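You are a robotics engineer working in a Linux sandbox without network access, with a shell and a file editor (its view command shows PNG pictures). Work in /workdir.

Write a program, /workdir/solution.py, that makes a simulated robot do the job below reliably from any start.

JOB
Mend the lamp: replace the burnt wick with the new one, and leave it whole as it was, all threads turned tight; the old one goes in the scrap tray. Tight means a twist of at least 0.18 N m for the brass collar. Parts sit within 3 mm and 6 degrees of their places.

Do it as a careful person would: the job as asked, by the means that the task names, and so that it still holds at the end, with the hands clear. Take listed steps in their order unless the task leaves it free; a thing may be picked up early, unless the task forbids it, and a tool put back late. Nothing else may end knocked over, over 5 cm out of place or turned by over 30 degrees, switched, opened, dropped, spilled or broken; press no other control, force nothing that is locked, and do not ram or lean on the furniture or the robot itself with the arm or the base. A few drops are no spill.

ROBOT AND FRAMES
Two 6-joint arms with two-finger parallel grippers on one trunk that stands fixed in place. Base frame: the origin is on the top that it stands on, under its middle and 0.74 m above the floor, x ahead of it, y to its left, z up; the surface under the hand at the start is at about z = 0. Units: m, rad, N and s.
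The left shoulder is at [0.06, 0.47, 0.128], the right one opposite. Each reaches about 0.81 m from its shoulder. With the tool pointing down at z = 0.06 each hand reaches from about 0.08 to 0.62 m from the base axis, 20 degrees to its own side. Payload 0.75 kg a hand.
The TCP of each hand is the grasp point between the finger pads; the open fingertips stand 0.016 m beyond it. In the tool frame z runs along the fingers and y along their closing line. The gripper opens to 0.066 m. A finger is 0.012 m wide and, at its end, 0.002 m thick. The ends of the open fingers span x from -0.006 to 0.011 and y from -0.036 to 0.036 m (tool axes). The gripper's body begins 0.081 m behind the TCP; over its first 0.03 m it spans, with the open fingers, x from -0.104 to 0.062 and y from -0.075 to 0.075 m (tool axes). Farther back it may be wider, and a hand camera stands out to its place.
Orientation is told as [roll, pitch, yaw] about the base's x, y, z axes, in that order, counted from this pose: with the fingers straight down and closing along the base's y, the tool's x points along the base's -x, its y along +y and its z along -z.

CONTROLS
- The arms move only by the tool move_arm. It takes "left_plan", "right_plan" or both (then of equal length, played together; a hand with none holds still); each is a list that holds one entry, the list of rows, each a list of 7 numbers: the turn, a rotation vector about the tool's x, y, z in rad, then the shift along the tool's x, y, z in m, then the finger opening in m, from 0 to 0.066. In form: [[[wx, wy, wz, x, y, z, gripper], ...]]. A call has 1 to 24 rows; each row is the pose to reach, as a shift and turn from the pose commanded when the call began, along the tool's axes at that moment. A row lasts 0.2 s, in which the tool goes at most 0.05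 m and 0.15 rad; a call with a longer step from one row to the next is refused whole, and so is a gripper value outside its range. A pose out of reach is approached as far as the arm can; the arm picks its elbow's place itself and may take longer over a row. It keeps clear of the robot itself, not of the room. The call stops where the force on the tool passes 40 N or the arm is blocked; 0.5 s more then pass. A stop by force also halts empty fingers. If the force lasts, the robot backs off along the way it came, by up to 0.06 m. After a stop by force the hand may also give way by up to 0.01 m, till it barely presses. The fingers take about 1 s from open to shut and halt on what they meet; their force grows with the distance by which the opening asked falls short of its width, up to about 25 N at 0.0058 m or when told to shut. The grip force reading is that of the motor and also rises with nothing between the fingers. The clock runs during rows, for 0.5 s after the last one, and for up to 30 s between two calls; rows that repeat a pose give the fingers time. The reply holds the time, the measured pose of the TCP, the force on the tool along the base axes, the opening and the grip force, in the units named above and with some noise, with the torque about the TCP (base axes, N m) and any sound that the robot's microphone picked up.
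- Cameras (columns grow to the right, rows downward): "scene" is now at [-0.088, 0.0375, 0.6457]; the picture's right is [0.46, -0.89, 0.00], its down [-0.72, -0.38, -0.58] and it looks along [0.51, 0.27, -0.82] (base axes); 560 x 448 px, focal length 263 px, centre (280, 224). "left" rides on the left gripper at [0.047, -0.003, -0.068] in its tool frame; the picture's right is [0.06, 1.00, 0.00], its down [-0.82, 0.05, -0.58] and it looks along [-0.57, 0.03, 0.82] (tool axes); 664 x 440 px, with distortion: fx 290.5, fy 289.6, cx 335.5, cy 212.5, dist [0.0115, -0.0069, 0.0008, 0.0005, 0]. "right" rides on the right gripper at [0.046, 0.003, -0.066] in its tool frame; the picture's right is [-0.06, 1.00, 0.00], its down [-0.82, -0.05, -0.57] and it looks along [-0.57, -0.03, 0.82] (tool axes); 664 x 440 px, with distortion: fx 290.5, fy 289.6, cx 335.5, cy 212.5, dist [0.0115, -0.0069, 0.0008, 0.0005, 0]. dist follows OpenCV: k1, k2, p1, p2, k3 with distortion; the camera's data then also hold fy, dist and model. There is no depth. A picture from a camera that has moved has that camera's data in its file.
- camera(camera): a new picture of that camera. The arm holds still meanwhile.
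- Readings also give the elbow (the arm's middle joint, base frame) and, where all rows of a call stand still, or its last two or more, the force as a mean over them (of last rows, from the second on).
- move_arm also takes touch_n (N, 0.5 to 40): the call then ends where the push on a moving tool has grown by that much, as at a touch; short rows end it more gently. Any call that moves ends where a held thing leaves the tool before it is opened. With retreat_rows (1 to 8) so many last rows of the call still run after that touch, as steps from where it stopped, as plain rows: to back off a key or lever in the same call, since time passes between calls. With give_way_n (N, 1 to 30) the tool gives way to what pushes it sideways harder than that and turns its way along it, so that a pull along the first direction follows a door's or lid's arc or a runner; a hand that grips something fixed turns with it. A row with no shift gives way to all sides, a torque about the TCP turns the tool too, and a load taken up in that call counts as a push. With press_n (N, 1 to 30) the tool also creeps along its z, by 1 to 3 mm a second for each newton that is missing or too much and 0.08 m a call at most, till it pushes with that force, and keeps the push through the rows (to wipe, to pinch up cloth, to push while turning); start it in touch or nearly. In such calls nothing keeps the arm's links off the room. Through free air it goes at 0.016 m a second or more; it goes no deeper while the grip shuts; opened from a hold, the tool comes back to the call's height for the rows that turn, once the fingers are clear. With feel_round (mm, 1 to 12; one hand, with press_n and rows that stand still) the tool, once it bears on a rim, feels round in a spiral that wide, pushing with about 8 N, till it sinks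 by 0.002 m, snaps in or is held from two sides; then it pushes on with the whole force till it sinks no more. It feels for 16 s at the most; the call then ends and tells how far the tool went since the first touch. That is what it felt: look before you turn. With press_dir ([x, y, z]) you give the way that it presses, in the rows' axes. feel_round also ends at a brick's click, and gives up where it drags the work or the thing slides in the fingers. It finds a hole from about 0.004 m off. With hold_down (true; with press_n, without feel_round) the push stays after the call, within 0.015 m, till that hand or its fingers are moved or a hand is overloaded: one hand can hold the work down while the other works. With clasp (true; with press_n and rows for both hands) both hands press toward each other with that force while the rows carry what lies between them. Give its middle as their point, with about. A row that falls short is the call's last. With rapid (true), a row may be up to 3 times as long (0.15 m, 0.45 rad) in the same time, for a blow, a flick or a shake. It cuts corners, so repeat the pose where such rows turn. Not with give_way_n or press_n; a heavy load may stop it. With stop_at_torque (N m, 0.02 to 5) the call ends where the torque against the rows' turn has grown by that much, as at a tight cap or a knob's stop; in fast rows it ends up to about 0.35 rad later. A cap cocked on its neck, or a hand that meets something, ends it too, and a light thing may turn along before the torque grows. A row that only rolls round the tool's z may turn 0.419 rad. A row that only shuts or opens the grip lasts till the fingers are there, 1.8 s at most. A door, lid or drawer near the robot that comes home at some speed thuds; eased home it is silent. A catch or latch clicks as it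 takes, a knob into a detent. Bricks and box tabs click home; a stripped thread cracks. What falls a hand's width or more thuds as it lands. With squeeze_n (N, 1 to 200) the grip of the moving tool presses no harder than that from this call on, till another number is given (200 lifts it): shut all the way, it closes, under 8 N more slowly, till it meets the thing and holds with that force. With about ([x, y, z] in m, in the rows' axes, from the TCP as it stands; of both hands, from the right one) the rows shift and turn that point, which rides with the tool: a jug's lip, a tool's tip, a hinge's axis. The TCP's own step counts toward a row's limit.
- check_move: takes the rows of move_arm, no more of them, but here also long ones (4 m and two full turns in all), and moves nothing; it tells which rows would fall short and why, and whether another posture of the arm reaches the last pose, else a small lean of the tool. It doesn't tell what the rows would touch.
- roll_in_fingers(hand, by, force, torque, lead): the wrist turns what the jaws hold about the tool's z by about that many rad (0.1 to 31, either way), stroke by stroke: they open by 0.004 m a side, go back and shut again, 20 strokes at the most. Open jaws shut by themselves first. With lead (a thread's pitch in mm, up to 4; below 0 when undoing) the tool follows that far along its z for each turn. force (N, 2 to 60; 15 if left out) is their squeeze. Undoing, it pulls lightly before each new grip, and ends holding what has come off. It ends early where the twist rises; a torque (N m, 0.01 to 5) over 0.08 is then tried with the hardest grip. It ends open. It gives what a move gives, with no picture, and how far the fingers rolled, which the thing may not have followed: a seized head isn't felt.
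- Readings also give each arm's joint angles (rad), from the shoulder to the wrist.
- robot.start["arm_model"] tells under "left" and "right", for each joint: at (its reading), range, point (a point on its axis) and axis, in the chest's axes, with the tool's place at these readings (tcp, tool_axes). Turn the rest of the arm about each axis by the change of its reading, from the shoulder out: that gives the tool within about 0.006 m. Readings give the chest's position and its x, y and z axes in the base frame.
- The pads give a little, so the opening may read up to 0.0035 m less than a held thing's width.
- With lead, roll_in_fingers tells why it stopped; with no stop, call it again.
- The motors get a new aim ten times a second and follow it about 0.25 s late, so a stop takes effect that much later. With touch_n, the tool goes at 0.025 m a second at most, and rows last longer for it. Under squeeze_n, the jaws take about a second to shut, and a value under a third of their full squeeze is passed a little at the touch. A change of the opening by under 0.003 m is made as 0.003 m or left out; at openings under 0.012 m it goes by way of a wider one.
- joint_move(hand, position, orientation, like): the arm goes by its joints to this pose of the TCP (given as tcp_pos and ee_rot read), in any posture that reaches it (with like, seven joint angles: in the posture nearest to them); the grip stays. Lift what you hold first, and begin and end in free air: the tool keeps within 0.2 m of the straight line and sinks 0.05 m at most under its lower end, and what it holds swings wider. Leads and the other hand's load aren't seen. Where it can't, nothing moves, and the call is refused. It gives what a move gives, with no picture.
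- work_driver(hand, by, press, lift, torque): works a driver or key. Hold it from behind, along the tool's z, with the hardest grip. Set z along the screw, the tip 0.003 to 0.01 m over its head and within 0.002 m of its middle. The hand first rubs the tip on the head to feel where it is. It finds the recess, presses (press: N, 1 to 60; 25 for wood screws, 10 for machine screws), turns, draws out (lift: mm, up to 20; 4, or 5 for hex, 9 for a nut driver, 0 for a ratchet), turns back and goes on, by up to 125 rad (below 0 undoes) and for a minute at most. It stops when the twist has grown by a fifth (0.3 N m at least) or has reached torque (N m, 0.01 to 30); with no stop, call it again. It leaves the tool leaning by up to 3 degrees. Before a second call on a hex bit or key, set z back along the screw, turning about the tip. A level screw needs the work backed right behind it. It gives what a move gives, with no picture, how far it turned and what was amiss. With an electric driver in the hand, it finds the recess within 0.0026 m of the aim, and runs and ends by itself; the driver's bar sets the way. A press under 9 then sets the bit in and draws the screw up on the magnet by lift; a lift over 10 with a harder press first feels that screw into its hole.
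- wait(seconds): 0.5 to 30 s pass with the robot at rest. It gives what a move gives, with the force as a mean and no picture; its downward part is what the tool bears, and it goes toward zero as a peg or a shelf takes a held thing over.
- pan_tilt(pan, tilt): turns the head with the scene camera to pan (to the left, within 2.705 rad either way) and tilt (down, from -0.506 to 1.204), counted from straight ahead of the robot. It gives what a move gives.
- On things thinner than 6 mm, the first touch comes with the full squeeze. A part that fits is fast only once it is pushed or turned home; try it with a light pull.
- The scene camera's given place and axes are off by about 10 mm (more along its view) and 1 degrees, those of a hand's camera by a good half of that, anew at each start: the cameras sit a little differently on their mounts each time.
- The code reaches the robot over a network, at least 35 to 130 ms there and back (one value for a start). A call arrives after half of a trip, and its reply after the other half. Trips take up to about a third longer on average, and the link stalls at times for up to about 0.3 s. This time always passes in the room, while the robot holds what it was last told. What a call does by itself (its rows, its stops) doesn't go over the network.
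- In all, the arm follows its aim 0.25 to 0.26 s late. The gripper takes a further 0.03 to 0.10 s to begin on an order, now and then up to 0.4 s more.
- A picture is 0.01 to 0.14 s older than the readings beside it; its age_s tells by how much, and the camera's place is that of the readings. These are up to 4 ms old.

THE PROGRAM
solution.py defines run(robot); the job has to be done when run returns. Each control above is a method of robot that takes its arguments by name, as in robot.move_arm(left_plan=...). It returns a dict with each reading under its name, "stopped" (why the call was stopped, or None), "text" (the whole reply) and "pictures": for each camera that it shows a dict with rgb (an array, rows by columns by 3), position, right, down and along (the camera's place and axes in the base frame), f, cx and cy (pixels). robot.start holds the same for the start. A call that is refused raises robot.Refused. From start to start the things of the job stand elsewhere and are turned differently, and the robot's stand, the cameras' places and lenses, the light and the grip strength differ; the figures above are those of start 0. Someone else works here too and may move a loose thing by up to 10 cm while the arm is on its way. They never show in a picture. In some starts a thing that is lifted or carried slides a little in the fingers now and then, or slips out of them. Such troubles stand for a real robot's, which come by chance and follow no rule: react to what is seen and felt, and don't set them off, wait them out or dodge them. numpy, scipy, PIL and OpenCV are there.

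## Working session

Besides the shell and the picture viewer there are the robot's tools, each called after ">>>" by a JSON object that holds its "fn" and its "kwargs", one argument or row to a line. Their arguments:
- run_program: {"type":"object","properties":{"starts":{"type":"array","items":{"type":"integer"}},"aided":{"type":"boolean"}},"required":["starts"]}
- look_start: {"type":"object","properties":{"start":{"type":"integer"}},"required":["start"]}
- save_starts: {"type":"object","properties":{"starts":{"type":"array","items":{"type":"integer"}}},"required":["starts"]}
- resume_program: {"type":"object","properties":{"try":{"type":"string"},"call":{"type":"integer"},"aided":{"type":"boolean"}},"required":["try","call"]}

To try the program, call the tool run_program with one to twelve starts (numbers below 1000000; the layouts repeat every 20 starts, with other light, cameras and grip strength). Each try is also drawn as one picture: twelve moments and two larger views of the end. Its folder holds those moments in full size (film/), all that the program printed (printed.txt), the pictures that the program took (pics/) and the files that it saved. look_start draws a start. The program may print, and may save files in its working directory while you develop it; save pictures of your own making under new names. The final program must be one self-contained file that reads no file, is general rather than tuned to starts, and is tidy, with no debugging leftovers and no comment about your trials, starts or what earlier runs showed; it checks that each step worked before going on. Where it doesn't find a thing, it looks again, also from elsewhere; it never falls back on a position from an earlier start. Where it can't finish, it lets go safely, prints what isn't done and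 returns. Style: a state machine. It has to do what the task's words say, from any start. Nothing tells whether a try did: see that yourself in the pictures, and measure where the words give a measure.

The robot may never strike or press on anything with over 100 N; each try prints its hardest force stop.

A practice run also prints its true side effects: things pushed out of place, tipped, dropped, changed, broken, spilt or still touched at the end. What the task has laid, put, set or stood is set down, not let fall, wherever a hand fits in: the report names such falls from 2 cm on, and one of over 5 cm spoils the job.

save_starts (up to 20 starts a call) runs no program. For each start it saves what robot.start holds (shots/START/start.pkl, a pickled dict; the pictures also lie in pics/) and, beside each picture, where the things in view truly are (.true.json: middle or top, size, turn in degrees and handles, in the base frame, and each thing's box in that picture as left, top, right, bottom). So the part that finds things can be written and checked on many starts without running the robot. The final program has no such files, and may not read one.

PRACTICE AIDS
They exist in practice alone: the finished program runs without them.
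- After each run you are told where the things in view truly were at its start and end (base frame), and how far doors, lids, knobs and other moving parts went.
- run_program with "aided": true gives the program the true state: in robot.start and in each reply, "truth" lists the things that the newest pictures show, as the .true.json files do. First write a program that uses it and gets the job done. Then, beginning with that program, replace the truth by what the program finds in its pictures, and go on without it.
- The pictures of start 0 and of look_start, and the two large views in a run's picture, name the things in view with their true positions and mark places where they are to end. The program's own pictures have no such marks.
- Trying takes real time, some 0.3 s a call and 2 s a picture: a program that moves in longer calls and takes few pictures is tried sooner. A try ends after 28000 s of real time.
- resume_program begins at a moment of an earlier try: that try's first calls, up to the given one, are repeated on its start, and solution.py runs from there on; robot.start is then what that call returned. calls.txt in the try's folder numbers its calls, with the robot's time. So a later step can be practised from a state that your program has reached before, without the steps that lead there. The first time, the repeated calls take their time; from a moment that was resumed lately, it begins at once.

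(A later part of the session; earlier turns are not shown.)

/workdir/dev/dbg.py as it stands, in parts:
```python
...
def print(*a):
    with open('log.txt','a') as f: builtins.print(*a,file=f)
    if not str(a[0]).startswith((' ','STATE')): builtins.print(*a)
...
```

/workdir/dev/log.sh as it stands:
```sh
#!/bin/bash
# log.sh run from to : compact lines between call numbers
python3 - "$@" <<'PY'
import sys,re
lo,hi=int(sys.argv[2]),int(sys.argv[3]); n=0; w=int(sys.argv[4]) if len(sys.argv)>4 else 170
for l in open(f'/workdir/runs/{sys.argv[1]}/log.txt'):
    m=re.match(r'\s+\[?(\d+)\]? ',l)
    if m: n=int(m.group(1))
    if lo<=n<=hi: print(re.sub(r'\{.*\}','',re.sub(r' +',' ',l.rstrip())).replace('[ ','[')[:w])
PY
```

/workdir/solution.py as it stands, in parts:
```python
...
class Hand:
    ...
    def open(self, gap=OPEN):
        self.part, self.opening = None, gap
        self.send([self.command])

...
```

```bash
cd /workdir && dev/log.sh 038_start93 372 384 200; echo ...; dev/log.sh 038_start93 412 422 200
```

```text
 372 l fit.lower n=1 p=[305.3 158.1 228.0] ax=[1.0 -0.8] s=-0.00 gap=35.4 b=-3.4 tz=-0.02 | CHIM(292, 151) z116 y-96 t1
 373 l fit.lower n=1 p=[305.4 158.4 224.7] ax=[1.0 -0.8] s=-0.01 gap=35.4 b=-1.9 tz=0.03 | CHIM(292, 151) z112 y-97 t2
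 374 l fit.lower n=1 p=[305.1 158.2 222.1] ax=[0.9 -0.7] s=-0.00 gap=35.4 b=-2.0 tz=-0.04 | CHIM(292, 151) z109 y-97 t2
 375 l fit.lower n=1 p=[305.1 158.3 220.6] ax=[0.9 -0.7] s=-0.01 gap=35.4 b=-3.5 tz=0.05 | CHIM(292, 151) z108 y-97 t2
 376 l fit.lower n=1 p=[305.1 158.3 220.2] ax=[0.9 -0.7] s=-0.01 gap=35.4 b=-1.7 tz=0.02
 377 l fit.lower n=1 p=[305.3 158.2 218.8] ax=[0.9 -0.7] s=-0.01 gap=35.4 b=3.9 tz=0.01 | CHIM(292, 151) z106 y-97 t2
 378 l let_go.relax n=1 p=[305.3 158.1 218.8] ax=[0.9 -0.7] s=-0.01 gap=35.4 b=-5.7 tz=0.01
 379 l let_go.open n=1 p=[305.3 158.2 218.9] ax=[0.9 -0.7] s=-0.01 gap=66.0 b=-5.3 tz=-0.02 | CHIM(294, 148) z107 y-97 t0
 380 l fit.let_go n=7 p=[304.8 158.7 279.3] ax=[1.1 -0.9] s=-0.01 gap=66.0 b=-1.6 tz=0.00
 [381] BASE m=0.77 s=0.77 n=96 at=[303.7 161.5 0.4] d=[0.2 0.1 -0.1] tilt=[-0.3 0.0]
 [381] CHIMNEY m=0.70 s=0.72 n=218 at=[304.8 160.0 107.4] d=[1.5 -1.4 0.0] tilt=[0.7 -0.9]
STATE lift_off call 381
 382 l reach_for.travel n=1 p=[304.1 160.0 273.1] ax=[-0.0 0.1] s=-0.01 gap=66.0 b=-0.7 tz=0.03
 [383] BASE m=0.80 s=0.80 n=108 at=[303.3 160.8 1.3] d=[0.1 -0.7 0.8] tilt=[-0.0 0.1]
 [383] CHIMNEY m=0.73 s=0.74 n=224 at=[304.5 159.7 108.7] d=[1.3 -1.3 0.3] tilt=[0.7 -0.7]
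 384 l reach_for.travel n=1 p=[308.2 156.1 274.9] ax=[-0.1 0.2] s=-0.01 gap=66.0 b=-1.0 tz=0.01
...
 412 l fit.lower n=1 p=[304.6 158.7 221.0] ax=[1.3 -1.1] s=-0.01 gap=35.4 b=-2.9 tz=-0.02 | CHIM(292, 151) z108 y-98 t2
 413 l fit.lower n=1 p=[305.0 158.6 219.6] ax=[1.2 -1.3] s=-0.01 gap=35.4 b=1.4 tz=-0.01 | CHIM(292, 151) z106 y-98 t1
 414 l fit.lower n=1 p=[305.2 158.5 219.5] ax=[1.3 -1.3] s=-0.01 gap=35.4 b=2.9 tz=-0.01
 415 l fit.lower n=1 p=[305.8 157.7 219.4] ax=[1.6 -1.8] s=-0.01 gap=35.4 b=6.5 tz=-0.04 | CHIM(293, 150) z107 y-97 t1
 416 l let_go.relax n=1 p=[305.9 157.6 219.3] ax=[1.6 -1.8] s=-0.01 gap=35.4 b=-5.2 tz=0.04
 417 l let_go.open n=1 p=[305.9 157.6 219.5] ax=[1.6 -1.8] s=-0.01 gap=66.0 b=-5.4 tz=0.01 | CHIM(294, 149) z107 y-97 t0
 418 l fit.let_go n=6 p=[305.7 157.8 281.0] ax=[1.8 -2.1] s=-0.01 gap=66.0 b=-1.4 tz=0.00
 [419] BASE m=0.75 s=0.75 n=83 at=[302.9 162.0 1.1] d=[-0.1 0.4 0.6] tilt=[-0.2 -0.0]
 [419] CHIMNEY m=0.71 s=0.72 n=218 at=[302.8 161.9 108.1] d=[0.2 -0.0 -0.0] tilt=[1.1 -1.0]
STATE finish call 419
 420 l finish.travel n=14 p=[238.1 466.7 271.9] ax=[-0.1 -0.3] s=-0.02 gap=66.0 b=-2.5 tz=0.03
 421 l finish.travel n=1 p=[241.2 467.1 269.4] ax=[0.0 -0.2] s=-0.01 gap=66.0 b=-0.2 tz=0.02
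 [422] OLD_WICK m=0.82 s=0.83 n=67 at=[252.1 464.5 2.3] d=[-5.8 -2.4 -2.0] tilt=[-0.0 0.5]
The lamp is whole again with its new wick, and the burnt one is in the scrap tray.
```

```bash
cd /workdir && dev/log.sh 038_start92 404 416 220 | head -50; echo ...; grep -n "TRUE.*CHIM" runs/038_start92/log.txt | tail -12 | cut -c1-200
```

```text
 [404] CHIMNEY m=0.75 s=0.75 n=226 at=[277.8 286.0 -0.1] d=[0.0 0.4 -0.4] tilt=[0.1 -0.4]
 405 l grasp.reach_for n=7 p=[280.0 284.0 109.4] ax=[-0.1 -0.0] s=-0.01 gap=65.7 b=-0.6 tz=-0.01
 [406] CHIMNEY m=0.64 s=0.65 n=313 at=[278.0 285.3 0.8] d=[-0.1 0.1 0.8] tilt=[0.2 -0.2]
 407 l shut.relax n=1 p=[280.0 284.0 109.0] ax=[-0.1 -0.0] s=-0.01 gap=65.7 b=-3.0 tz=0.05
 408 l grasp.shut n=1 p=[279.9 284.1 109.0] ax=[-0.1 -0.0] s=-0.01 gap=36.4 b=-3.5 tz=-0.02  | CHIM(283, 290) z0 y-76 t0
 409 l pick_up n=4 p=[279.2 284.3 131.7] ax=[-0.1 0.2] s=-0.01 gap=36.4 b=-10.0 tz=-0.03 | CHIM(282, 290) z23 y-76 t0
STATE fit call 409
 410 l fit.travel n=9 p=[278.4 285.3 240.9] ax=[0.1 0.3] s=-0.01 gap=0.0 b=-4.3 tz=-0.01 stopped in row 7 (left hand): the held thing left the tool; | CHIM(204, 189) z-22 y-30 t98
TROUBLE 410 the glass chimney slipped out of the fingers
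STATE retreat call 410
STATE seek call 410
 411 l recognise.travel n=2 p=[268.2 294.8 273.2] ax=[0.6 -0.6] s=-0.00 gap=62.5 b=-8.8 tz=-0.02
 [412] CHIMNEY_ m=0.33 s=0.33 n=122 at=[458.2 139.0 37.8] d=[-0.9 0.5 1.0] tilt=[8.0 56.4]
 413 l stand_aside.travel n=8 p=[238.6 460.4 278.9] ax=[-0.2 0.1] s=-0.00 gap=66.0 b=-2.4 tz=-0.01
 414 l stand_aside.travel n=1 p=[240.1 459.7 280.1] ax=[-0.1 -0.2] s=0.00 gap=66.0 b=0.5 tz=-0.03
...
2:      TRUE NEW(272, -10) z0 y-175 t0 | CONE(295, 150) z107 y-90 t0 | CHIM(295, 150) z107 y-90 t0 | COL(295, 150) z91 y-90 t0 | OLD(295, 150) z72 y-90 t0 | TRAY(255, 460) z0 y-90 t0 | BASE(295, 150) 
787:      TRUE CHIM(155, 152) z39 y-52 t0
```

```bash
cd /workdir && md5sum solution.py cand_037.py runs/037_start85/solution.py && grep -c "Spy\|pickle\|open('" solution.py; ls runs/037_start93/film
```

```text
52051e53efd9f6c10c2933f4328fadd3  solution.py
52051e53efd9f6c10c2933f4328fadd3  cand_037.py
52051e53efd9f6c10c2933f4328fadd3  runs/037_start85/solution.py
0
00_0s.png
01_19s.png
02_54s.png
03_79s.png
04_104s.png
05_134s.png
06_191s.png
07_236s.png
08_294s.png
09_372s.png
10_515s.png
11_587s.png
```

>>> {"fn": "run_program", "kwargs": {
  "starts": [97,98,99,100,101,102,103,104]
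}}

```text
start 97: the program ran to its end; ended at 507 s after 412 calls; force stops 0; side effects: none; picture: runs/039_start97/film.png
truly, at the start (base frame, m): new wick middle [0.092, -0.024, 0.034], turned 27.0 degrees; flame cone middle [0.295, 0.15, 0.124], turned -90.0 degrees; glass chimney middle [0.295, 0.15, 0.174], turned -90.0 degrees; brass collar middle [0.295, 0.15, 0.105], turned -90.0 degrees; lamp scrap top [0.255, 0.46, 0.004], turned -90.0 degrees; scrap tray middle [0.255, 0.46, 0.011], turned -90.0 degrees; leaflet middle [0.563, 0.211, 0.133], turned -96.0 degrees; oil lamp base middle [0.295, 0.15, 0.05], turned -90.0 degrees; wick holder middle [0.235, -0.15, 0.017], turned -90.0 degrees
truly, at the end (base frame, m): flame cone middle [0.295, 0.149, 0.124], turned -90.0 degrees; glass chimney middle [0.296, 0.15, 0.174], turned -90.0 degrees; brass collar middle [0.296, 0.149, 0.105], turned 9.0 degrees; burnt wick middle [0.261, 0.461, 0.038], turned -38.0 degrees; lamp scrap top [0.255, 0.46, 0.004], turned -90.0 degrees; scrap tray middle [0.255, 0.46, 0.011], turned -90.0 degrees; wick holder middle [0.235, -0.15, 0.017], turned -90.0 degrees; oil lamp base middle [0.296, 0.149, 0.05], turned -92.0 degrees; leaflet middle [0.563, 0.211, 0.133], turned -96.0 degrees
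The lamp is whole again with its new wick, and the burnt one is in the scrap tray.

start 98: the program ran to its end; ended at 438 s after 383 calls; force stops 0; side effects: none; picture: runs/039_start98/film.png
truly, at the start (base frame, m): new wick middle [0.183, -0.013, 0.034], turned 135.0 degrees; flame cone middle [0.295, 0.15, 0.124], turned -90.0 degrees; glass chimney middle [0.295, 0.15, 0.174], turned -90.0 degrees; brass collar middle [0.295, 0.15, 0.105], turned -90.0 degrees; burnt wick middle [0.295, 0.15, 0.106], turned -90.0 degrees; lamp scrap top [0.255, 0.46, 0.004], turned -90.0 degrees; oil lamp base middle [0.295, 0.15, 0.05], turned -90.0 degrees; scrap tray middle [0.255, 0.46, 0.011], turned -90.0 degrees; leaflet middle [0.538, 0.165, 0.133], turned -104.0 degrees; wick holder middle [0.235, -0.15, 0.017], turned -90.0 degrees
truly, at the end (base frame, m): flame cone middle [0.296, 0.148, 0.124], turned -90.0 degrees; glass chimney middle [0.295, 0.148, 0.174], turned -90.0 degrees; brass collar middle [0.295, 0.149, 0.105], turned 8.0 degrees; burnt wick middle [0.255, 0.461, 0.038], turned -38.0 degrees; lamp scrap top [0.255, 0.46, 0.004], turned -90.0 degrees; scrap tray middle [0.255, 0.46, 0.011], turned -90.0 degrees; oil lamp base middle [0.295, 0.149, 0.05], turned -89.0 degrees; wick holder middle [0.235, -0.15, 0.017], turned -90.0 degrees
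The lamp is whole again with its new wick, and the burnt one is in the scrap tray.

start 99: the program ran to its end; ended at 1439 s after 550 calls; force stops 0; side effects: none; picture: runs/039_start99/film.png
truly, at the start (base frame, m): new wick middle [0.315, -0.063, 0.034], turned 20.0 degrees; flame cone middle [0.295, 0.05, 0.124], turned -90.0 degrees; glass chimney middle [0.295, 0.05, 0.174], turned -90.0 degrees; brass collar middle [0.295, 0.05, 0.105], turned -90.0 degrees; burnt wick middle [0.295, 0.05, 0.106], turned -90.0 degrees; lamp scrap top [0.255, 0.36, 0.004], turned -90.0 degrees; oil lamp base middle [0.295, 0.05, 0.05], turned -90.0 degrees; leaflet middle [0.518, 0.173, 0.133], turned -83.0 degrees; scrap tray middle [0.255, 0.36, 0.011], turned -90.0 degrees; wick holder middle [0.235, -0.25, 0.017], turned -90.0 degrees
truly, at the end (base frame, m): new wick middle [0.315, -0.063, 0.034], turned 20.0 degrees; flame cone middle [0.148, 0.175, 0.018], turned -117.0 degrees; glass chimney middle [0.284, 0.194, 0.068], turned -81.0 degrees; brass collar middle [0.295, 0.05, 0.105], turned -90.0 degrees; burnt wick middle [0.295, 0.05, 0.106], turned -90.0 degrees; lamp scrap top [0.255, 0.36, 0.004], turned -90.0 degrees; scrap tray middle [0.255, 0.36, 0.011], turned -90.0 degrees; wick holder middle [0.235, -0.25, 0.017], turned -90.0 degrees; leaflet middle [0.518, 0.173, 0.133], turned -83.0 degrees
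Trouble: the flame cone slipped out of the fingers
Trouble: a pose is out of the left arm's reach
Trouble: the flame cone does not lie where it did
Trouble: a pose is out of the left arm's reach
Trouble: the flame cone does not lie where it did
Trouble: a pose is out of the left arm's reach
Trouble: a pose is out of the left arm's reach
Trouble: the flame cone does not lie where it did
Trouble: a pose is out of the left arm's reach
Not done: the burnt wick is not in the scrap tray; the new wick has not been fitted; the brass collar has not been fitted; the flame cone has not been fitted; the glass chimney has not been fitted; the collar has not been tightened

start 100: the program ran to its end; ended at 478 s after 402 calls; force stops 0; side effects: none; picture: runs/039_start100/film.png
truly, at the start (base frame, m): new wick middle [0.294, 0.007, 0.034], turned -172.0 degrees; flame cone middle [0.295, 0.15, 0.124], turned -90.0 degrees; glass chimney middle [0.295, 0.15, 0.174], turned -90.0 degrees; brass collar middle [0.295, 0.15, 0.105], turned -90.0 degrees; burnt wick middle [0.295, 0.15, 0.106], turned -90.0 degrees; lamp scrap top [0.255, 0.46, 0.004], turned -90.0 degrees; oil lamp base middle [0.295, 0.15, 0.05], turned -90.0 degrees; leaflet middle [0.513, 0.164, 0.133], turned -97.0 degrees; scrap tray middle [0.255, 0.46, 0.011], turned -90.0 degrees; wick holder middle [0.235, -0.15, 0.017], turned -90.0 degrees
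truly, at the end (base frame, m): flame cone middle [0.294, 0.15, 0.124], turned -92.0 degrees; glass chimney middle [0.294, 0.15, 0.174], turned -91.0 degrees; brass collar middle [0.295, 0.15, 0.105], turned -43.0 degrees; burnt wick middle [0.253, 0.46, 0.038], turned -41.0 degrees; lamp scrap top [0.255, 0.46, 0.004], turned -90.0 degrees; scrap tray middle [0.255, 0.46, 0.011], turned -90.0 degrees; oil lamp base middle [0.295, 0.15, 0.05], turned -87.0 degrees; leaflet middle [0.513, 0.164, 0.133], turned -97.0 degrees; wick holder middle [0.235, -0.15, 0.017], turned -90.0 degrees
The lamp is whole again with its new wick, and the burnt one is in the scrap tray.

start 101: the program ran to its end; ended at 512 s after 400 calls; force stops 0; side effects: none; picture: runs/039_start101/film.png
truly, at the start (base frame, m): new wick middle [0.178, -0.118, 0.034], turned -92.0 degrees; flame cone middle [0.295, 0.05, 0.124], turned -90.0 degrees; glass chimney middle [0.295, 0.05, 0.174], turned -90.0 degrees; brass collar middle [0.295, 0.05, 0.105], turned -90.0 degrees; burnt wick middle [0.295, 0.05, 0.106], turned -90.0 degrees; lamp scrap top [0.255, 0.36, 0.004], turned -90.0 degrees; oil lamp base middle [0.295, 0.05, 0.05], turned -90.0 degrees; scrap tray middle [0.255, 0.36, 0.011], turned -90.0 degrees; leaflet middle [0.56, 0.157, 0.133], turned -104.0 degrees; wick holder middle [0.235, -0.25, 0.017], turned -90.0 degrees
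truly, at the end (base frame, m): flame cone middle [0.294, 0.051, 0.124], turned -89.0 degrees; glass chimney middle [0.294, 0.051, 0.174], turned -86.0 degrees; brass collar middle [0.295, 0.05, 0.105], turned 7.0 degrees; burnt wick middle [0.253, 0.358, 0.038], turned -59.0 degrees; lamp scrap top [0.255, 0.36, 0.004], turned -90.0 degrees; scrap tray middle [0.255, 0.36, 0.011], turned -90.0 degrees; wick holder middle [0.235, -0.25, 0.017], turned -90.0 degrees; oil lamp base middle [0.295, 0.05, 0.05], turned -88.0 degrees; leaflet middle [0.56, 0.157, 0.133], turned -104.0 degrees
The lamp is whole again with its new wick, and the burnt one is in the scrap tray.

start 102: the program ran to its end; ended at 490 s after 389 calls; force stops 0; side effects: none; picture: runs/039_start102/film.png
truly, at the start (base frame, m): new wick middle [0.208, 0.009, 0.034], turned 133.0 degrees; flame cone middle [0.295, 0.15, 0.124], turned -90.0 degrees; glass chimney middle [0.295, 0.15, 0.174], turned -90.0 degrees; brass collar middle [0.295, 0.15, 0.105], turned -90.0 degrees; lamp scrap top [0.255, 0.46, 0.004], turned -90.0 degrees; scrap tray middle [0.255, 0.46, 0.011], turned -90.0 degrees; oil lamp base middle [0.295, 0.15, 0.05], turned -90.0 degrees; leaflet middle [0.559, 0.186, 0.133], turned -91.0 degrees
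truly, at the end (base frame, m): flame cone middle [0.295, 0.151, 0.124], turned -91.0 degrees; glass chimney middle [0.295, 0.15, 0.174], turned -94.0 degrees; brass collar middle [0.295, 0.151, 0.105], turned 1.0 degrees; burnt wick middle [0.253, 0.461, 0.038], turned -45.0 degrees; lamp scrap top [0.255, 0.46, 0.004], turned -90.0 degrees; scrap tray middle [0.255, 0.46, 0.011], turned -90.0 degrees; oil lamp base middle [0.295, 0.151, 0.05], turned -97.0 degrees
The lamp is whole again with its new wick, and the burnt one is in the scrap tray.

start 103: the program ran to its end; ended at 478 s after 393 calls; force stops 0; side effects: none; picture: runs/039_start103/film.png
truly, at the start (base frame, m): new wick middle [0.325, -0.057, 0.034], turned -55.0 degrees; flame cone middle [0.295, 0.15, 0.124], turned -90.0 degrees; glass chimney middle [0.295, 0.15, 0.174], turned -90.0 degrees; brass collar middle [0.295, 0.15, 0.105], turned -90.0 degrees; burnt wick middle [0.295, 0.15, 0.106], turned -90.0 degrees; lamp scrap top [0.255, 0.46, 0.004], turned -90.0 degrees; oil lamp base middle [0.295, 0.15, 0.05], turned -90.0 degrees; leaflet middle [0.504, 0.262, 0.133], turned -94.0 degrees; scrap tray middle [0.255, 0.46, 0.011], turned -90.0 degrees; wick holder middle [0.235, -0.15, 0.017], turned -90.0 degrees
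truly, at the end (base frame, m): flame cone middle [0.294, 0.152, 0.124], turned -93.0 degrees; glass chimney middle [0.295, 0.151, 0.174], turned -91.0 degrees; brass collar middle [0.295, 0.151, 0.105], turned 16.0 degrees; burnt wick middle [0.249, 0.459, 0.038], turned -40.0 degrees; lamp scrap top [0.255, 0.46, 0.004], turned -90.0 degrees; scrap tray middle [0.255, 0.46, 0.011], turned -90.0 degrees; leaflet middle [0.504, 0.262, 0.133], turned -94.0 degrees; oil lamp base middle [0.295, 0.151, 0.05], turned -90.0 degrees; wick holder middle [0.235, -0.15, 0.017], turned -90.0 degrees
The lamp is whole again with its new wick, and the burnt one is in the scrap tray.

start 104: the program ran to its end; ended at 3540 s after 1426 calls; force stops 9, the hardest at 61 N; side effects: none; picture: runs/039_start104/film.png
truly, at the start (base frame, m): new wick middle [0.049, -0.126, 0.034], turned 144.0 degrees; flame cone middle [0.295, 0.05, 0.124], turned -90.0 degrees; glass chimney middle [0.295, 0.05, 0.174], turned -90.0 degrees; brass collar middle [0.295, 0.05, 0.105], turned -90.0 degrees; burnt wick middle [0.295, 0.05, 0.106], turned -90.0 degrees; lamp scrap top [0.255, 0.36, 0.004], turned -90.0 degrees; oil lamp base middle [0.295, 0.05, 0.05], turned -90.0 degrees; scrap tray middle [0.255, 0.36, 0.011], turned -90.0 degrees; wick holder middle [0.235, -0.25, 0.017], turned -90.0 degrees; leaflet middle [0.583, 0.171, 0.133], turned -88.0 degrees
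truly, at the end (base frame, m): new wick middle [0.049, -0.126, 0.034], turned 144.0 degrees; flame cone middle [0.294, 0.05, 0.124], turned -90.0 degrees; glass chimney middle [0.385, 0.068, 0.061], turned -66.0 degrees; brass collar middle [0.295, 0.05, 0.105], turned -90.0 degrees; lamp scrap top [0.255, 0.36, 0.004], turned -90.0 degrees; scrap tray middle [0.255, 0.36, 0.011], turned -90.0 degrees; wick holder middle [0.235, -0.25, 0.017], turned -90.0 degrees
Trouble: the glass chimney is not seen in the lamp
Trouble: the left arm stopped: stopped in row 1 (left hand): the force on the tool passed its limit at 41 N (the readings are from after the stop); the commanded pose is now the measured one
Trouble: the glass chimney is nowhere to be seen
Trouble: the left arm stopped: stopped in row 7 (left hand): the force on the tool passed its limit at 40 N (the readings are from after the stop); the commanded pose is now the measured one
Trouble: the glass chimney is nowhere to be seen
Trouble: the left arm stopped: stopped in row 8 (left hand): the force on the tool passed its limit at 42 N (the readings are from after the stop); the commanded pose is now the measured one
Trouble: the left arm stopped: stopped in row 3 (left hand): the force on the tool passed its limit at 61 N (the readings are from after the stop); the commanded pose is now the measured one
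Trouble: a pose is out of the right arm's reach
Trouble: a pose is out of the right arm's reach
Trouble: the left arm stopped: stopped in row 7 (left hand): the force on the tool passed its limit at 40 N (the readings are from after the stop); the commanded pose is now the measured one
Trouble: the left arm stopped: stopped in row 3 (left hand): the force on the tool passed its limit at 47 N (the readings are from after the stop); the commanded pose is now the measured one
Trouble: the left arm stopped: stopped in row 8 (left hand): the force on the tool passed its limit at 40 N (the readings are from after the stop); the commanded pose is now the measured one
Trouble: a pose is out of the right arm's reach
Trouble: the left hand has met something
Trouble: the left arm stopped: stopped in row 3 (left hand): the force on the tool passed its limit at 46 N (the readings are from after the stop); the commanded pose is now the measured one
Trouble: the left arm stopped: stopped in row 8 (left hand): the force on the tool passed its limit at 40 N (the readings are from after the stop); the commanded pose is now the measured one
Trouble: the left hand has met something
Trouble: a pose is out of the right arm's reach
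Trouble: a pose is out of the right arm's reach
Not done: the burnt wick is not in the scrap tray; the new wick has not been fitted; the brass collar has not been fitted; the flame cone has not been fitted; the glass chimney has not been fitted; the collar has not been tightened
```

```bash
cd /workdir && ls runs/039_start104/pics | head -40 | tr '\n' ' '; echo; head -30 runs/039_start104/calls.txt | tr '\n' ';'; echo; ls runs/039_start104/film runs/039_start99/film | tr '\n' ' '
```

```text
000_left.json 000_left.png 000_right.json 000_right.png 000_scene.json 000_scene.png 004_scene.json 004_scene.png 008_left.json 008_left.png 010_left.json 010_left.png 013_left.json 013_left.png 017_scene.json 017_scene.png 019_scene.json 019_scene.png 021_scene.json 021_scene.png 023_left.json 023_left.png 027_left.json 027_left.png 030_left.json 030_left.png 036_right.json 036_right.png 040_right.json 040_right.png 043_right.json 043_right.png 047_right.json 047_right.png 055_left.json 055_left.png 062_right.json 062_right.png 066_right.json 066_right.png 
1 3.2 s move_arm;2 5.1 s move_arm;3 5.2 s camera;4 10.2 s move_arm;5 11.0 s move_arm;6 11.1 s camera;7 14.5 s move_arm;8 14.6 s camera;9 17.3 s move_arm;10 17.4 s camera;11 27.2 s move_arm;12 27.9 s move_arm;13 28.0 s camera;14 29.5 s pan_tilt;15 29.5 s camera;16 31.3 s pan_tilt;17 31.3 s camera;18 35.6 s move_arm;19 35.6 s camera;20 44.3 s move_arm;21 45.2 s move_arm;22 45.2 s camera;23 52.1 s move_arm;24 52.1 s camera;25 62.6 s move_arm;26 63.4 s move_arm;27 66.0 s move_arm;28 66.7 s move_arm;29 66.8 s camera;30 75.7 s move_arm;
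runs/039_start104/film: 00_0s.png 01_276s.png 02_829s.png 03_1507s.png 04_1798s.png 05_2183s.png 06_2499s.png 07_2695s.png 08_2856s.png 09_3054s.png 10_3225s.png 11_3540s.png  runs/039_start99/film: 00_0s.png 01_73s.png 02_153s.png 03_270s.png 04_465s.png 05_653s.png 06_818s.png 07_980s.png 08_1158s.png 09_1243s.png 10_1291s.png 11_1439s.png 
```

View /workdir/runs/039_start104/film.png

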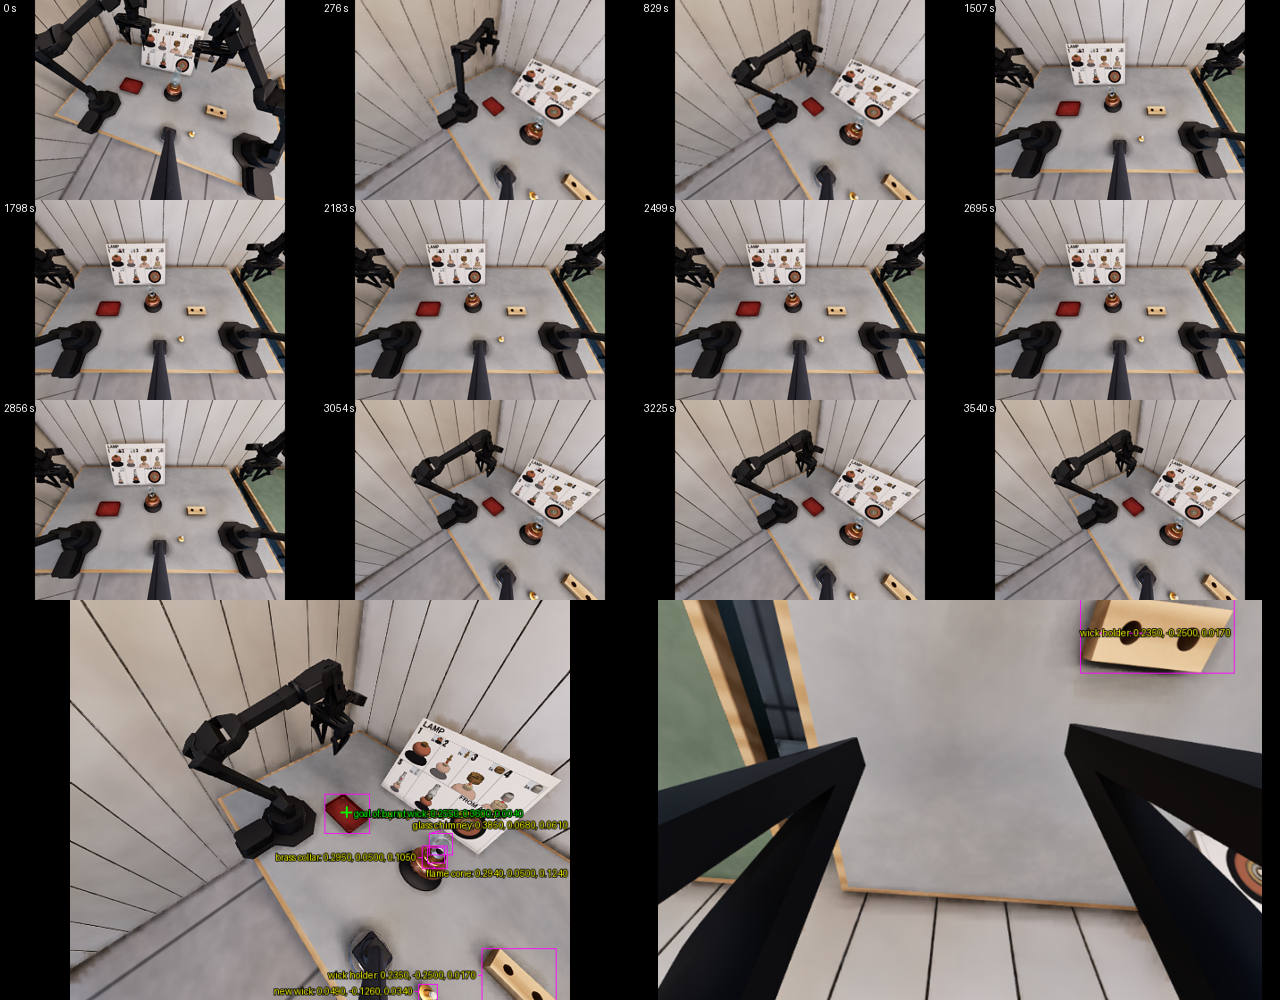

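View /workdir/runs/039_start99/film.png

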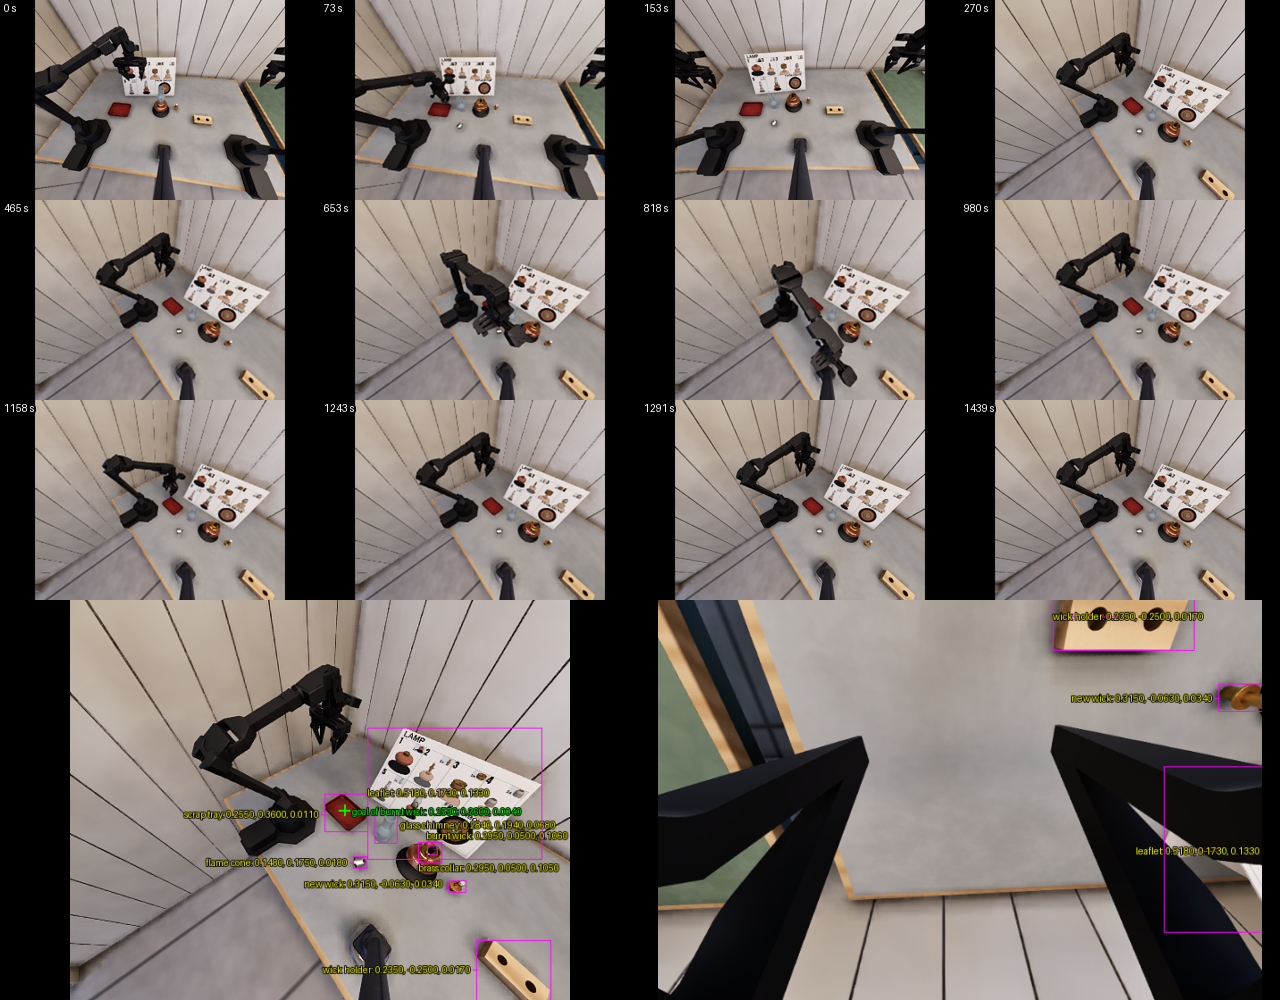

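```bash
cd /workdir && python3 - <<'E'
import cv2,numpy as np
d='runs/039_start104/pics/'
ims=[cv2.resize(cv2.imread(d+n),(560,448)) for n in ('000_scene.png','004_scene.png','008_left.png','010_left.png')]
cv2.imwrite('/tmp/m.png',np.vstack([np.hstack(ims[:2]),np.hstack(ims[2:])]))
E
cat runs/039_start104/pics/000_left.json | head -c 600; echo; cat runs/039_start104/pics/000_right.json | head -c 600; ls shots | tr '\n' ' '
```

```text
{"position": [0.2676, 0.2728, 0.4012], "right": [-0.0571, 0.9983, 0.01], "down": [0.8235, 0.0414, 0.5658], "along": [0.5644, 0.0405, -0.8245], "f": 290.5, "cx": 335.5, "cy": 212.5, "fy": 289.6, "dist": [0.0115, -0.0069, 0.0008, 0.0005, 0], "model": "radial", "age_s": 0.039}
{"position": [0.2362, -0.0544, 0.3713], "right": [0.057, 0.9983, -0.0125], "down": [0.821, -0.0398, 0.5694], "along": [0.568, -0.0428, -0.822], "f": 290.5, "cx": 335.5, "cy": 212.5, "fy": 289.6, "dist": [0.0115, -0.0069, 0.0008, 0.0005, 0], "model": "radial", "age_s": 0.036}0 1 10 11 12 13 14 15 16 17 18 19 2 3 4 5 6 7 8 9 
```

View /tmp/m.png

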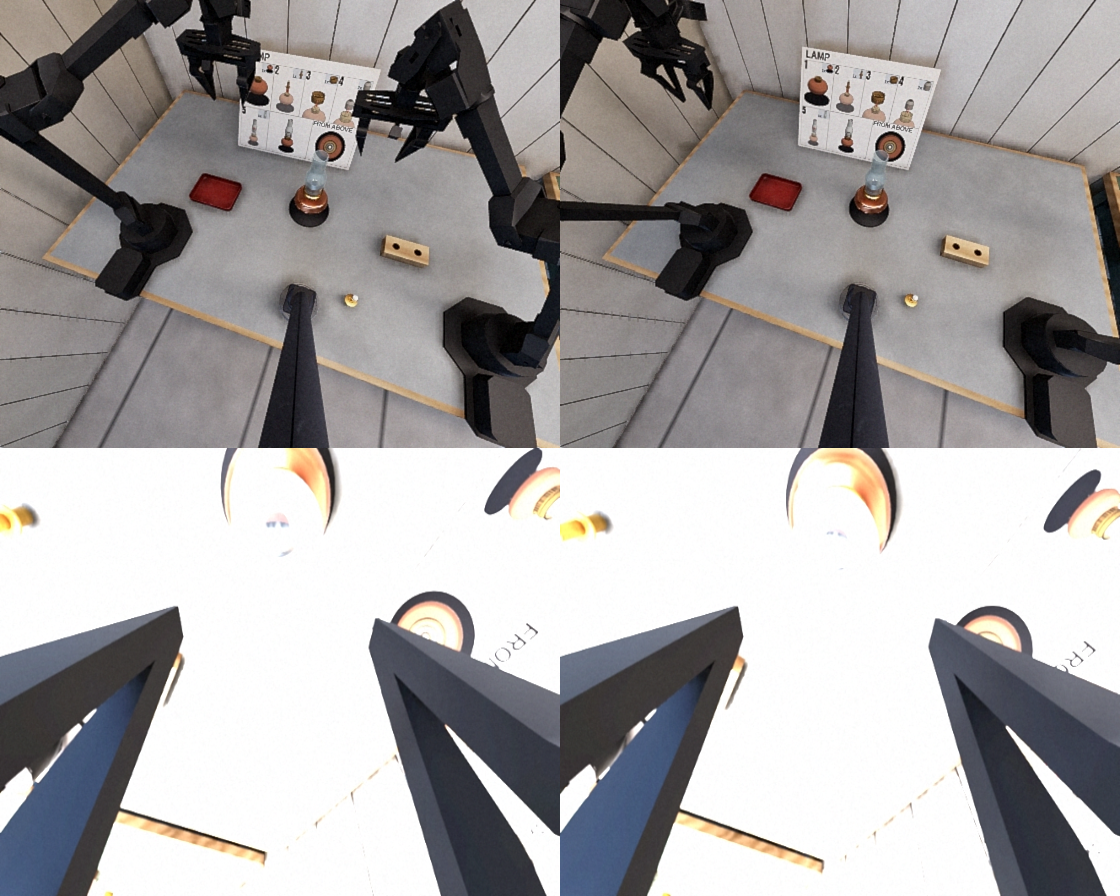

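>>> {"fn": "save_starts", "kwargs": {
  "starts": [99,104]
}}

```text
shots/99: start.pkl, pics/000_scene.true.json, pics/000_right.true.json, pics/000_left.true.json
shots/104: start.pkl, pics/000_scene.true.json, pics/000_right.true.json, pics/000_left.true.json
```

```bash
cd /workdir && python3 - <<'E'
import cv2,numpy as np,glob,os,re
seen={}
for d in sorted(glob.glob('runs/0[23]*_start*')):
    n=int(d.split('start')[1])
    fs=sorted(glob.glob(d+'/pics/*_left.png'))
    if len(fs)<4: continue
    seen[n]=d
rows=[]
for n,d in sorted(seen.items()):
    fs=sorted(glob.glob(d+'/pics/*_left.png'))
    def st(f):
        im=cv2.imread(f); top=im[:140].reshape(-1,3)
        return np.median(top,0).astype(int),(im.min(2)>=250).mean(),im.mean()
    s0=st(fs[0]); s=[st(f) for f in fs[1:40:4]]
    rows.append((np.mean([x[1] for x in s]),n,s0[2],s0[0],np.median([x[0] for x in s],0),s[0][2]))
for r in sorted(rows,key=lambda r:-r[4].min())[:14]: print('%.2f'%r[0],r[1],'start mean %.0f'%r[2],r[3],r[4],'%.0f'%r[5])
print(len(rows)); 
for r in sorted(rows,key=lambda r:r[4].min())[:8]: print('%.2f'%r[0],r[1],'start mean %.0f'%r[2],r[3],r[4],'%.0f'%r[5])
d='runs/039_start104/pics/'
fs=[d+'000_left.png',d+'000_right.png',d+'013_left.png',d+'023_left.png',d+'027_left.png',d+'030_left.png',d+'036_right.png',d+'040_right.png',d+'055_left.png']
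ims=[cv2.resize(cv2.imread(f),(442,293)) for f in fs]
cv2.imwrite('/tmp/m.png',np.vstack([np.hstack(ims[i:i+3]) for i in (0,3,6)]))
E
```

```text
0.61 104 start mean 197 [254 255 255] [255. 255. 255.] 201
0.03 44 start mean 130 [166 163 168] [167. 169. 182.] 140
0.01 50 start mean 132 [164 166 175] [156.  157.5 171. ] 138
0.00 56 start mean 105 [130 130 139] [150.5 154.5 168.5] 117
0.00 59 start mean 112 [140 140 142] [150.5 152.5 163. ] 120
0.00 31 start mean 103 [126 130 138] [149.5 161.  172. ] 120
0.01 103 start mean 121 [162 158 160] [149.5 151.  172.5] 138
0.00 99 start mean 107 [123 127 132] [148.  151.  155.5] 110
0.00 60 start mean 121 [157 161 167] [145.5 155.  169.5] 128
0.00 81 start mean 110 [143 145 148] [145.5 149.5 167. ] 121
0.01 38 start mean 104 [151 154 157] [143.5 149.5 154.5] 116
0.00 62 start mean 123 [162 161 168] [143.5 147.  158.5] 114
0.02 87 start mean 102 [141 142 144] [141.5 148.5 158. ] 132
0.00 79 start mean 109 [122 129 143] [141.  147.5 164.5] 114
92
0.00 69 start mean 105 [ 87 125 239] [ 79.  117.5 252.5] 122
0.00 63 start mean 98 [129 128 130] [ 94.   99.  123.5] 91
0.00 75 start mean 86 [106 109 123] [100.5 103.5 126. ] 94
0.00 80 start mean 76 [101 104 111] [103.5 115.  128.5] 101
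0.00 24 start mean 88 [109 109 111] [109.5 113.  123.5] 107
0.00 71 start mean 108 [139 135 138] [110.5 114.  141. ] 107
0.00 90 start mean 93 [122 124 130] [111. 116. 126.] 99
0.00 46 start mean 105 [155 160 170] [112.5 122.5 152. ] 104
```

View /tmp/m.png

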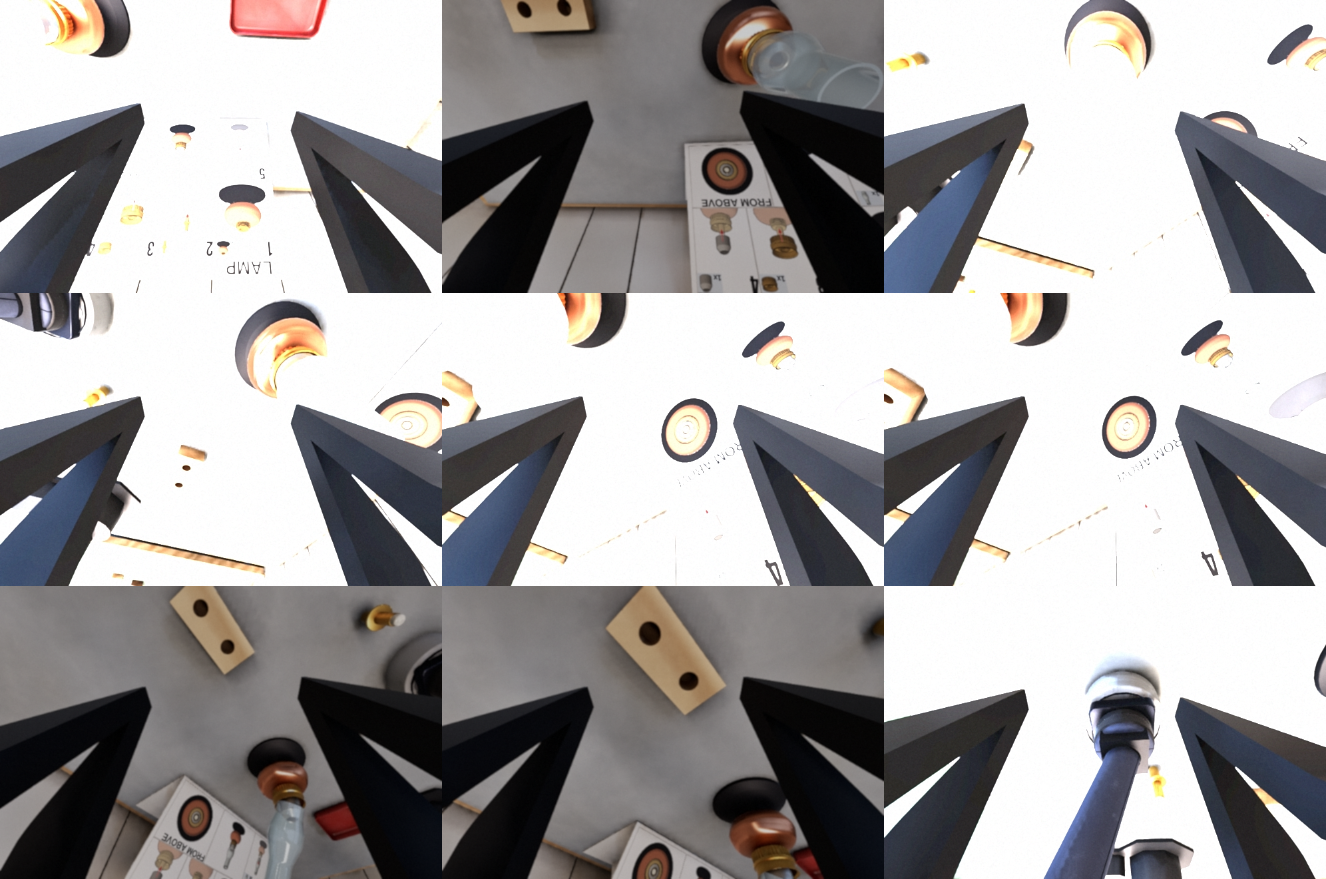

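>>> {"fn": "save_starts", "kwargs": {
  "starts": [5000,5001,5002,5003,5004,5005,5006,5007,5008,5009,5010,5011,5012,5013,5014,5015,5016,5017,5018,5019]
}}

```text
shots/5000: start.pkl, pics/000_scene.true.json, pics/000_right.true.json, pics/000_left.true.json
shots/5001: start.pkl, pics/000_scene.true.json, pics/000_right.true.json, pics/000_left.true.json
shots/5002: start.pkl, pics/000_scene.true.json, pics/000_right.true.json, pics/000_left.true.json
shots/5003: start.pkl, pics/000_scene.true.json, pics/000_right.true.json, pics/000_left.true.json
shots/5004: start.pkl, pics/000_scene.true.json, pics/000_right.true.json, pics/000_left.true.json
shots/5005: start.pkl, pics/000_scene.true.json, pics/000_right.true.json, pics/000_left.true.json
shots/5006: start.pkl, pics/000_scene.true.json, pics/000_right.true.json, pics/000_left.true.json
shots/5007: start.pkl, pics/000_scene.true.json, pics/000_right.true.json, pics/000_left.true.json
shots/5008: start.pkl, pics/000_scene.true.json, pics/000_right.true.json, pics/000_left.true.json
shots/5009: start.pkl, pics/000_scene.true.json, pics/000_right.true.json, pics/000_left.true.json
shots/5010: start.pkl, pics/000_scene.true.json, pics/000_right.true.json, pics/000_left.true.json
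shots/5011: start.pkl, pics/000_scene.true.json, pics/000_right.true.json, pics/000_left.true.json
shots/5012: start.pkl, pics/000_scene.true.json, pics/000_right.true.json, pics/000_left.true.json
shots/5013: start.pkl, pics/000_scene.true.json, pics/000_right.true.json, pics/000_left.true.json
shots/5014: start.pkl, pics/000_scene.true.json, pics/000_right.true.json, pics/000_left.true.json
shots/5015: start.pkl, pics/000_scene.true.json, pics/000_right.true.json, pics/000_left.true.json
shots/5016: start.pkl, pics/000_scene.true.json, pics/000_right.true.json, pics/000_left.true.json
shots/5017: start.pkl, pics/000_scene.true.json, pics/000_right.true.json, pics/000_left.true.json
shots/5018: start.pkl, pics/000_scene.true.json, pics/000_right.true.json, pics/000_left.true.json
shots/5019: start.pkl, pics/000_scene.true.json, pics/000_right.true.json, pics/000_left.true.json
```

>>> {"fn": "save_starts", "kwargs": {
  "starts": [5020,5021,5022,5023,5024,5025,5026,5027,5028,5029,5030,5031,5032,5033,5034,5035,5036,5037,5038,5039]
}}

```text
shots/5020: start.pkl, pics/000_scene.true.json, pics/000_right.true.json, pics/000_left.true.json
shots/5021: start.pkl, pics/000_scene.true.json, pics/000_right.true.json, pics/000_left.true.json
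shots/5022: start.pkl, pics/000_scene.true.json, pics/000_right.true.json, pics/000_left.true.json
shots/5023: start.pkl, pics/000_scene.true.json, pics/000_right.true.json, pics/000_left.true.json
shots/5024: start.pkl, pics/000_scene.true.json, pics/000_right.true.json, pics/000_left.true.json
shots/5025: start.pkl, pics/000_scene.true.json, pics/000_right.true.json, pics/000_left.true.json
shots/5026: start.pkl, pics/000_scene.true.json, pics/000_right.true.json, pics/000_left.true.json
shots/5027: start.pkl, pics/000_scene.true.json, pics/000_right.true.json, pics/000_left.true.json
shots/5028: start.pkl, pics/000_scene.true.json, pics/000_right.true.json, pics/000_left.true.json
shots/5029: start.pkl, pics/000_scene.true.json, pics/000_right.true.json, pics/000_left.true.json
shots/5030: start.pkl, pics/000_scene.true.json, pics/000_right.true.json, pics/000_left.true.json
shots/5031: start.pkl, pics/000_scene.true.json, pics/000_right.true.json, pics/000_left.true.json
shots/5032: start.pkl, pics/000_scene.true.json, pics/000_right.true.json, pics/000_left.true.json
shots/5033: start.pkl, pics/000_scene.true.json, pics/000_right.true.json, pics/000_left.true.json
shots/5034: start.pkl, pics/000_scene.true.json, pics/000_right.true.json, pics/000_left.true.json
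shots/5035: start.pkl, pics/000_scene.true.json, pics/000_right.true.json, pics/000_left.true.json
shots/5036: start.pkl, pics/000_scene.true.json, pics/000_right.true.json, pics/000_left.true.json
shots/5037: start.pkl, pics/000_scene.true.json, pics/000_right.true.json, pics/000_left.true.json
shots/5038: start.pkl, pics/000_scene.true.json, pics/000_right.true.json, pics/000_left.true.json
shots/5039: start.pkl, pics/000_scene.true.json, pics/000_right.true.json, pics/000_left.true.json
```

>>> {"fn": "save_starts", "kwargs": {
  "starts": [5040,5041,5042,5043,5044,5045,5046,5047,5048,5049,5050,5051,5052,5053,5054,5055,5056,5057,5058,5059]
}}

```text
shots/5040: start.pkl, pics/000_scene.true.json, pics/000_right.true.json, pics/000_left.true.json
shots/5041: start.pkl, pics/000_scene.true.json, pics/000_right.true.json, pics/000_left.true.json
shots/5042: start.pkl, pics/000_scene.true.json, pics/000_right.true.json, pics/000_left.true.json
shots/5043: start.pkl, pics/000_scene.true.json, pics/000_right.true.json, pics/000_left.true.json
shots/5044: start.pkl, pics/000_scene.true.json, pics/000_right.true.json, pics/000_left.true.json
shots/5045: start.pkl, pics/000_scene.true.json, pics/000_right.true.json, pics/000_left.true.json
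shots/5046: start.pkl, pics/000_scene.true.json, pics/000_right.true.json, pics/000_left.true.json
shots/5047: start.pkl, pics/000_scene.true.json, pics/000_right.true.json, pics/000_left.true.json
shots/5048: start.pkl, pics/000_scene.true.json, pics/000_right.true.json, pics/000_left.true.json
shots/5049: start.pkl, pics/000_scene.true.json, pics/000_right.true.json, pics/000_left.true.json
shots/5050: start.pkl, pics/000_scene.true.json, pics/000_right.true.json, pics/000_left.true.json
shots/5051: start.pkl, pics/000_scene.true.json, pics/000_right.true.json, pics/000_left.true.json
shots/5052: start.pkl, pics/000_scene.true.json, pics/000_right.true.json, pics/000_left.true.json
shots/5053: start.pkl, pics/000_scene.true.json, pics/000_right.true.json, pics/000_left.true.json
shots/5054: start.pkl, pics/000_scene.true.json, pics/000_right.true.json, pics/000_left.true.json
shots/5055: start.pkl, pics/000_scene.true.json, pics/000_right.true.json, pics/000_left.true.json
shots/5056: start.pkl, pics/000_scene.true.json, pics/000_right.true.json, pics/000_left.true.json
shots/5057: start.pkl, pics/000_scene.true.json, pics/000_right.true.json, pics/000_left.true.json
shots/5058: start.pkl, pics/000_scene.true.json, pics/000_right.true.json, pics/000_left.true.json
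shots/5059: start.pkl, pics/000_scene.true.json, pics/000_right.true.json, pics/000_left.true.json
```

>>> {"fn": "save_starts", "kwargs": {
  "starts": [5064,5084,5104,5124,5144,5164,5184,5204,5224,5244,5069,5089,5109,5129,5149,5169,5189,5209,5229,5249]
}}

```text
shots/5064: start.pkl, pics/000_scene.true.json, pics/000_right.true.json, pics/000_left.true.json
shots/5084: start.pkl, pics/000_scene.true.json, pics/000_right.true.json, pics/000_left.true.json
shots/5104: start.pkl, pics/000_scene.true.json, pics/000_right.true.json, pics/000_left.true.json
shots/5124: start.pkl, pics/000_scene.true.json, pics/000_right.true.json, pics/000_left.true.json
shots/5144: start.pkl, pics/000_scene.true.json, pics/000_right.true.json, pics/000_left.true.json
shots/5164: start.pkl, pics/000_scene.true.json, pics/000_right.true.json, pics/000_left.true.json
shots/5184: start.pkl, pics/000_scene.true.json, pics/000_right.true.json, pics/000_left.true.json
shots/5204: start.pkl, pics/000_scene.true.json, pics/000_right.true.json, pics/000_left.true.json
shots/5224: start.pkl, pics/000_scene.true.json, pics/000_right.true.json, pics/000_left.true.json
shots/5244: start.pkl, pics/000_scene.true.json, pics/000_right.true.json, pics/000_left.true.json
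shots/5069: start.pkl, pics/000_scene.true.json, pics/000_right.true.json, pics/000_left.true.json
shots/5089: start.pkl, pics/000_scene.true.json, pics/000_right.true.json, pics/000_left.true.json
shots/5109: start.pkl, pics/000_scene.true.json, pics/000_right.true.json, pics/000_left.true.json
shots/5129: start.pkl, pics/000_scene.true.json, pics/000_right.true.json, pics/000_left.true.json
shots/5149: start.pkl, pics/000_scene.true.json, pics/000_right.true.json, pics/000_left.true.json
shots/5169: start.pkl, pics/000_scene.true.json, pics/000_right.true.json, pics/000_left.true.json
shots/5189: start.pkl, pics/000_scene.true.json, pics/000_right.true.json, pics/000_left.true.json
shots/5209: start.pkl, pics/000_scene.true.json, pics/000_right.true.json, pics/000_left.true.json
shots/5229: start.pkl, pics/000_scene.true.json, pics/000_right.true.json, pics/000_left.true.json
shots/5249: start.pkl, pics/000_scene.true.json, pics/000_right.true.json, pics/000_left.true.json
```

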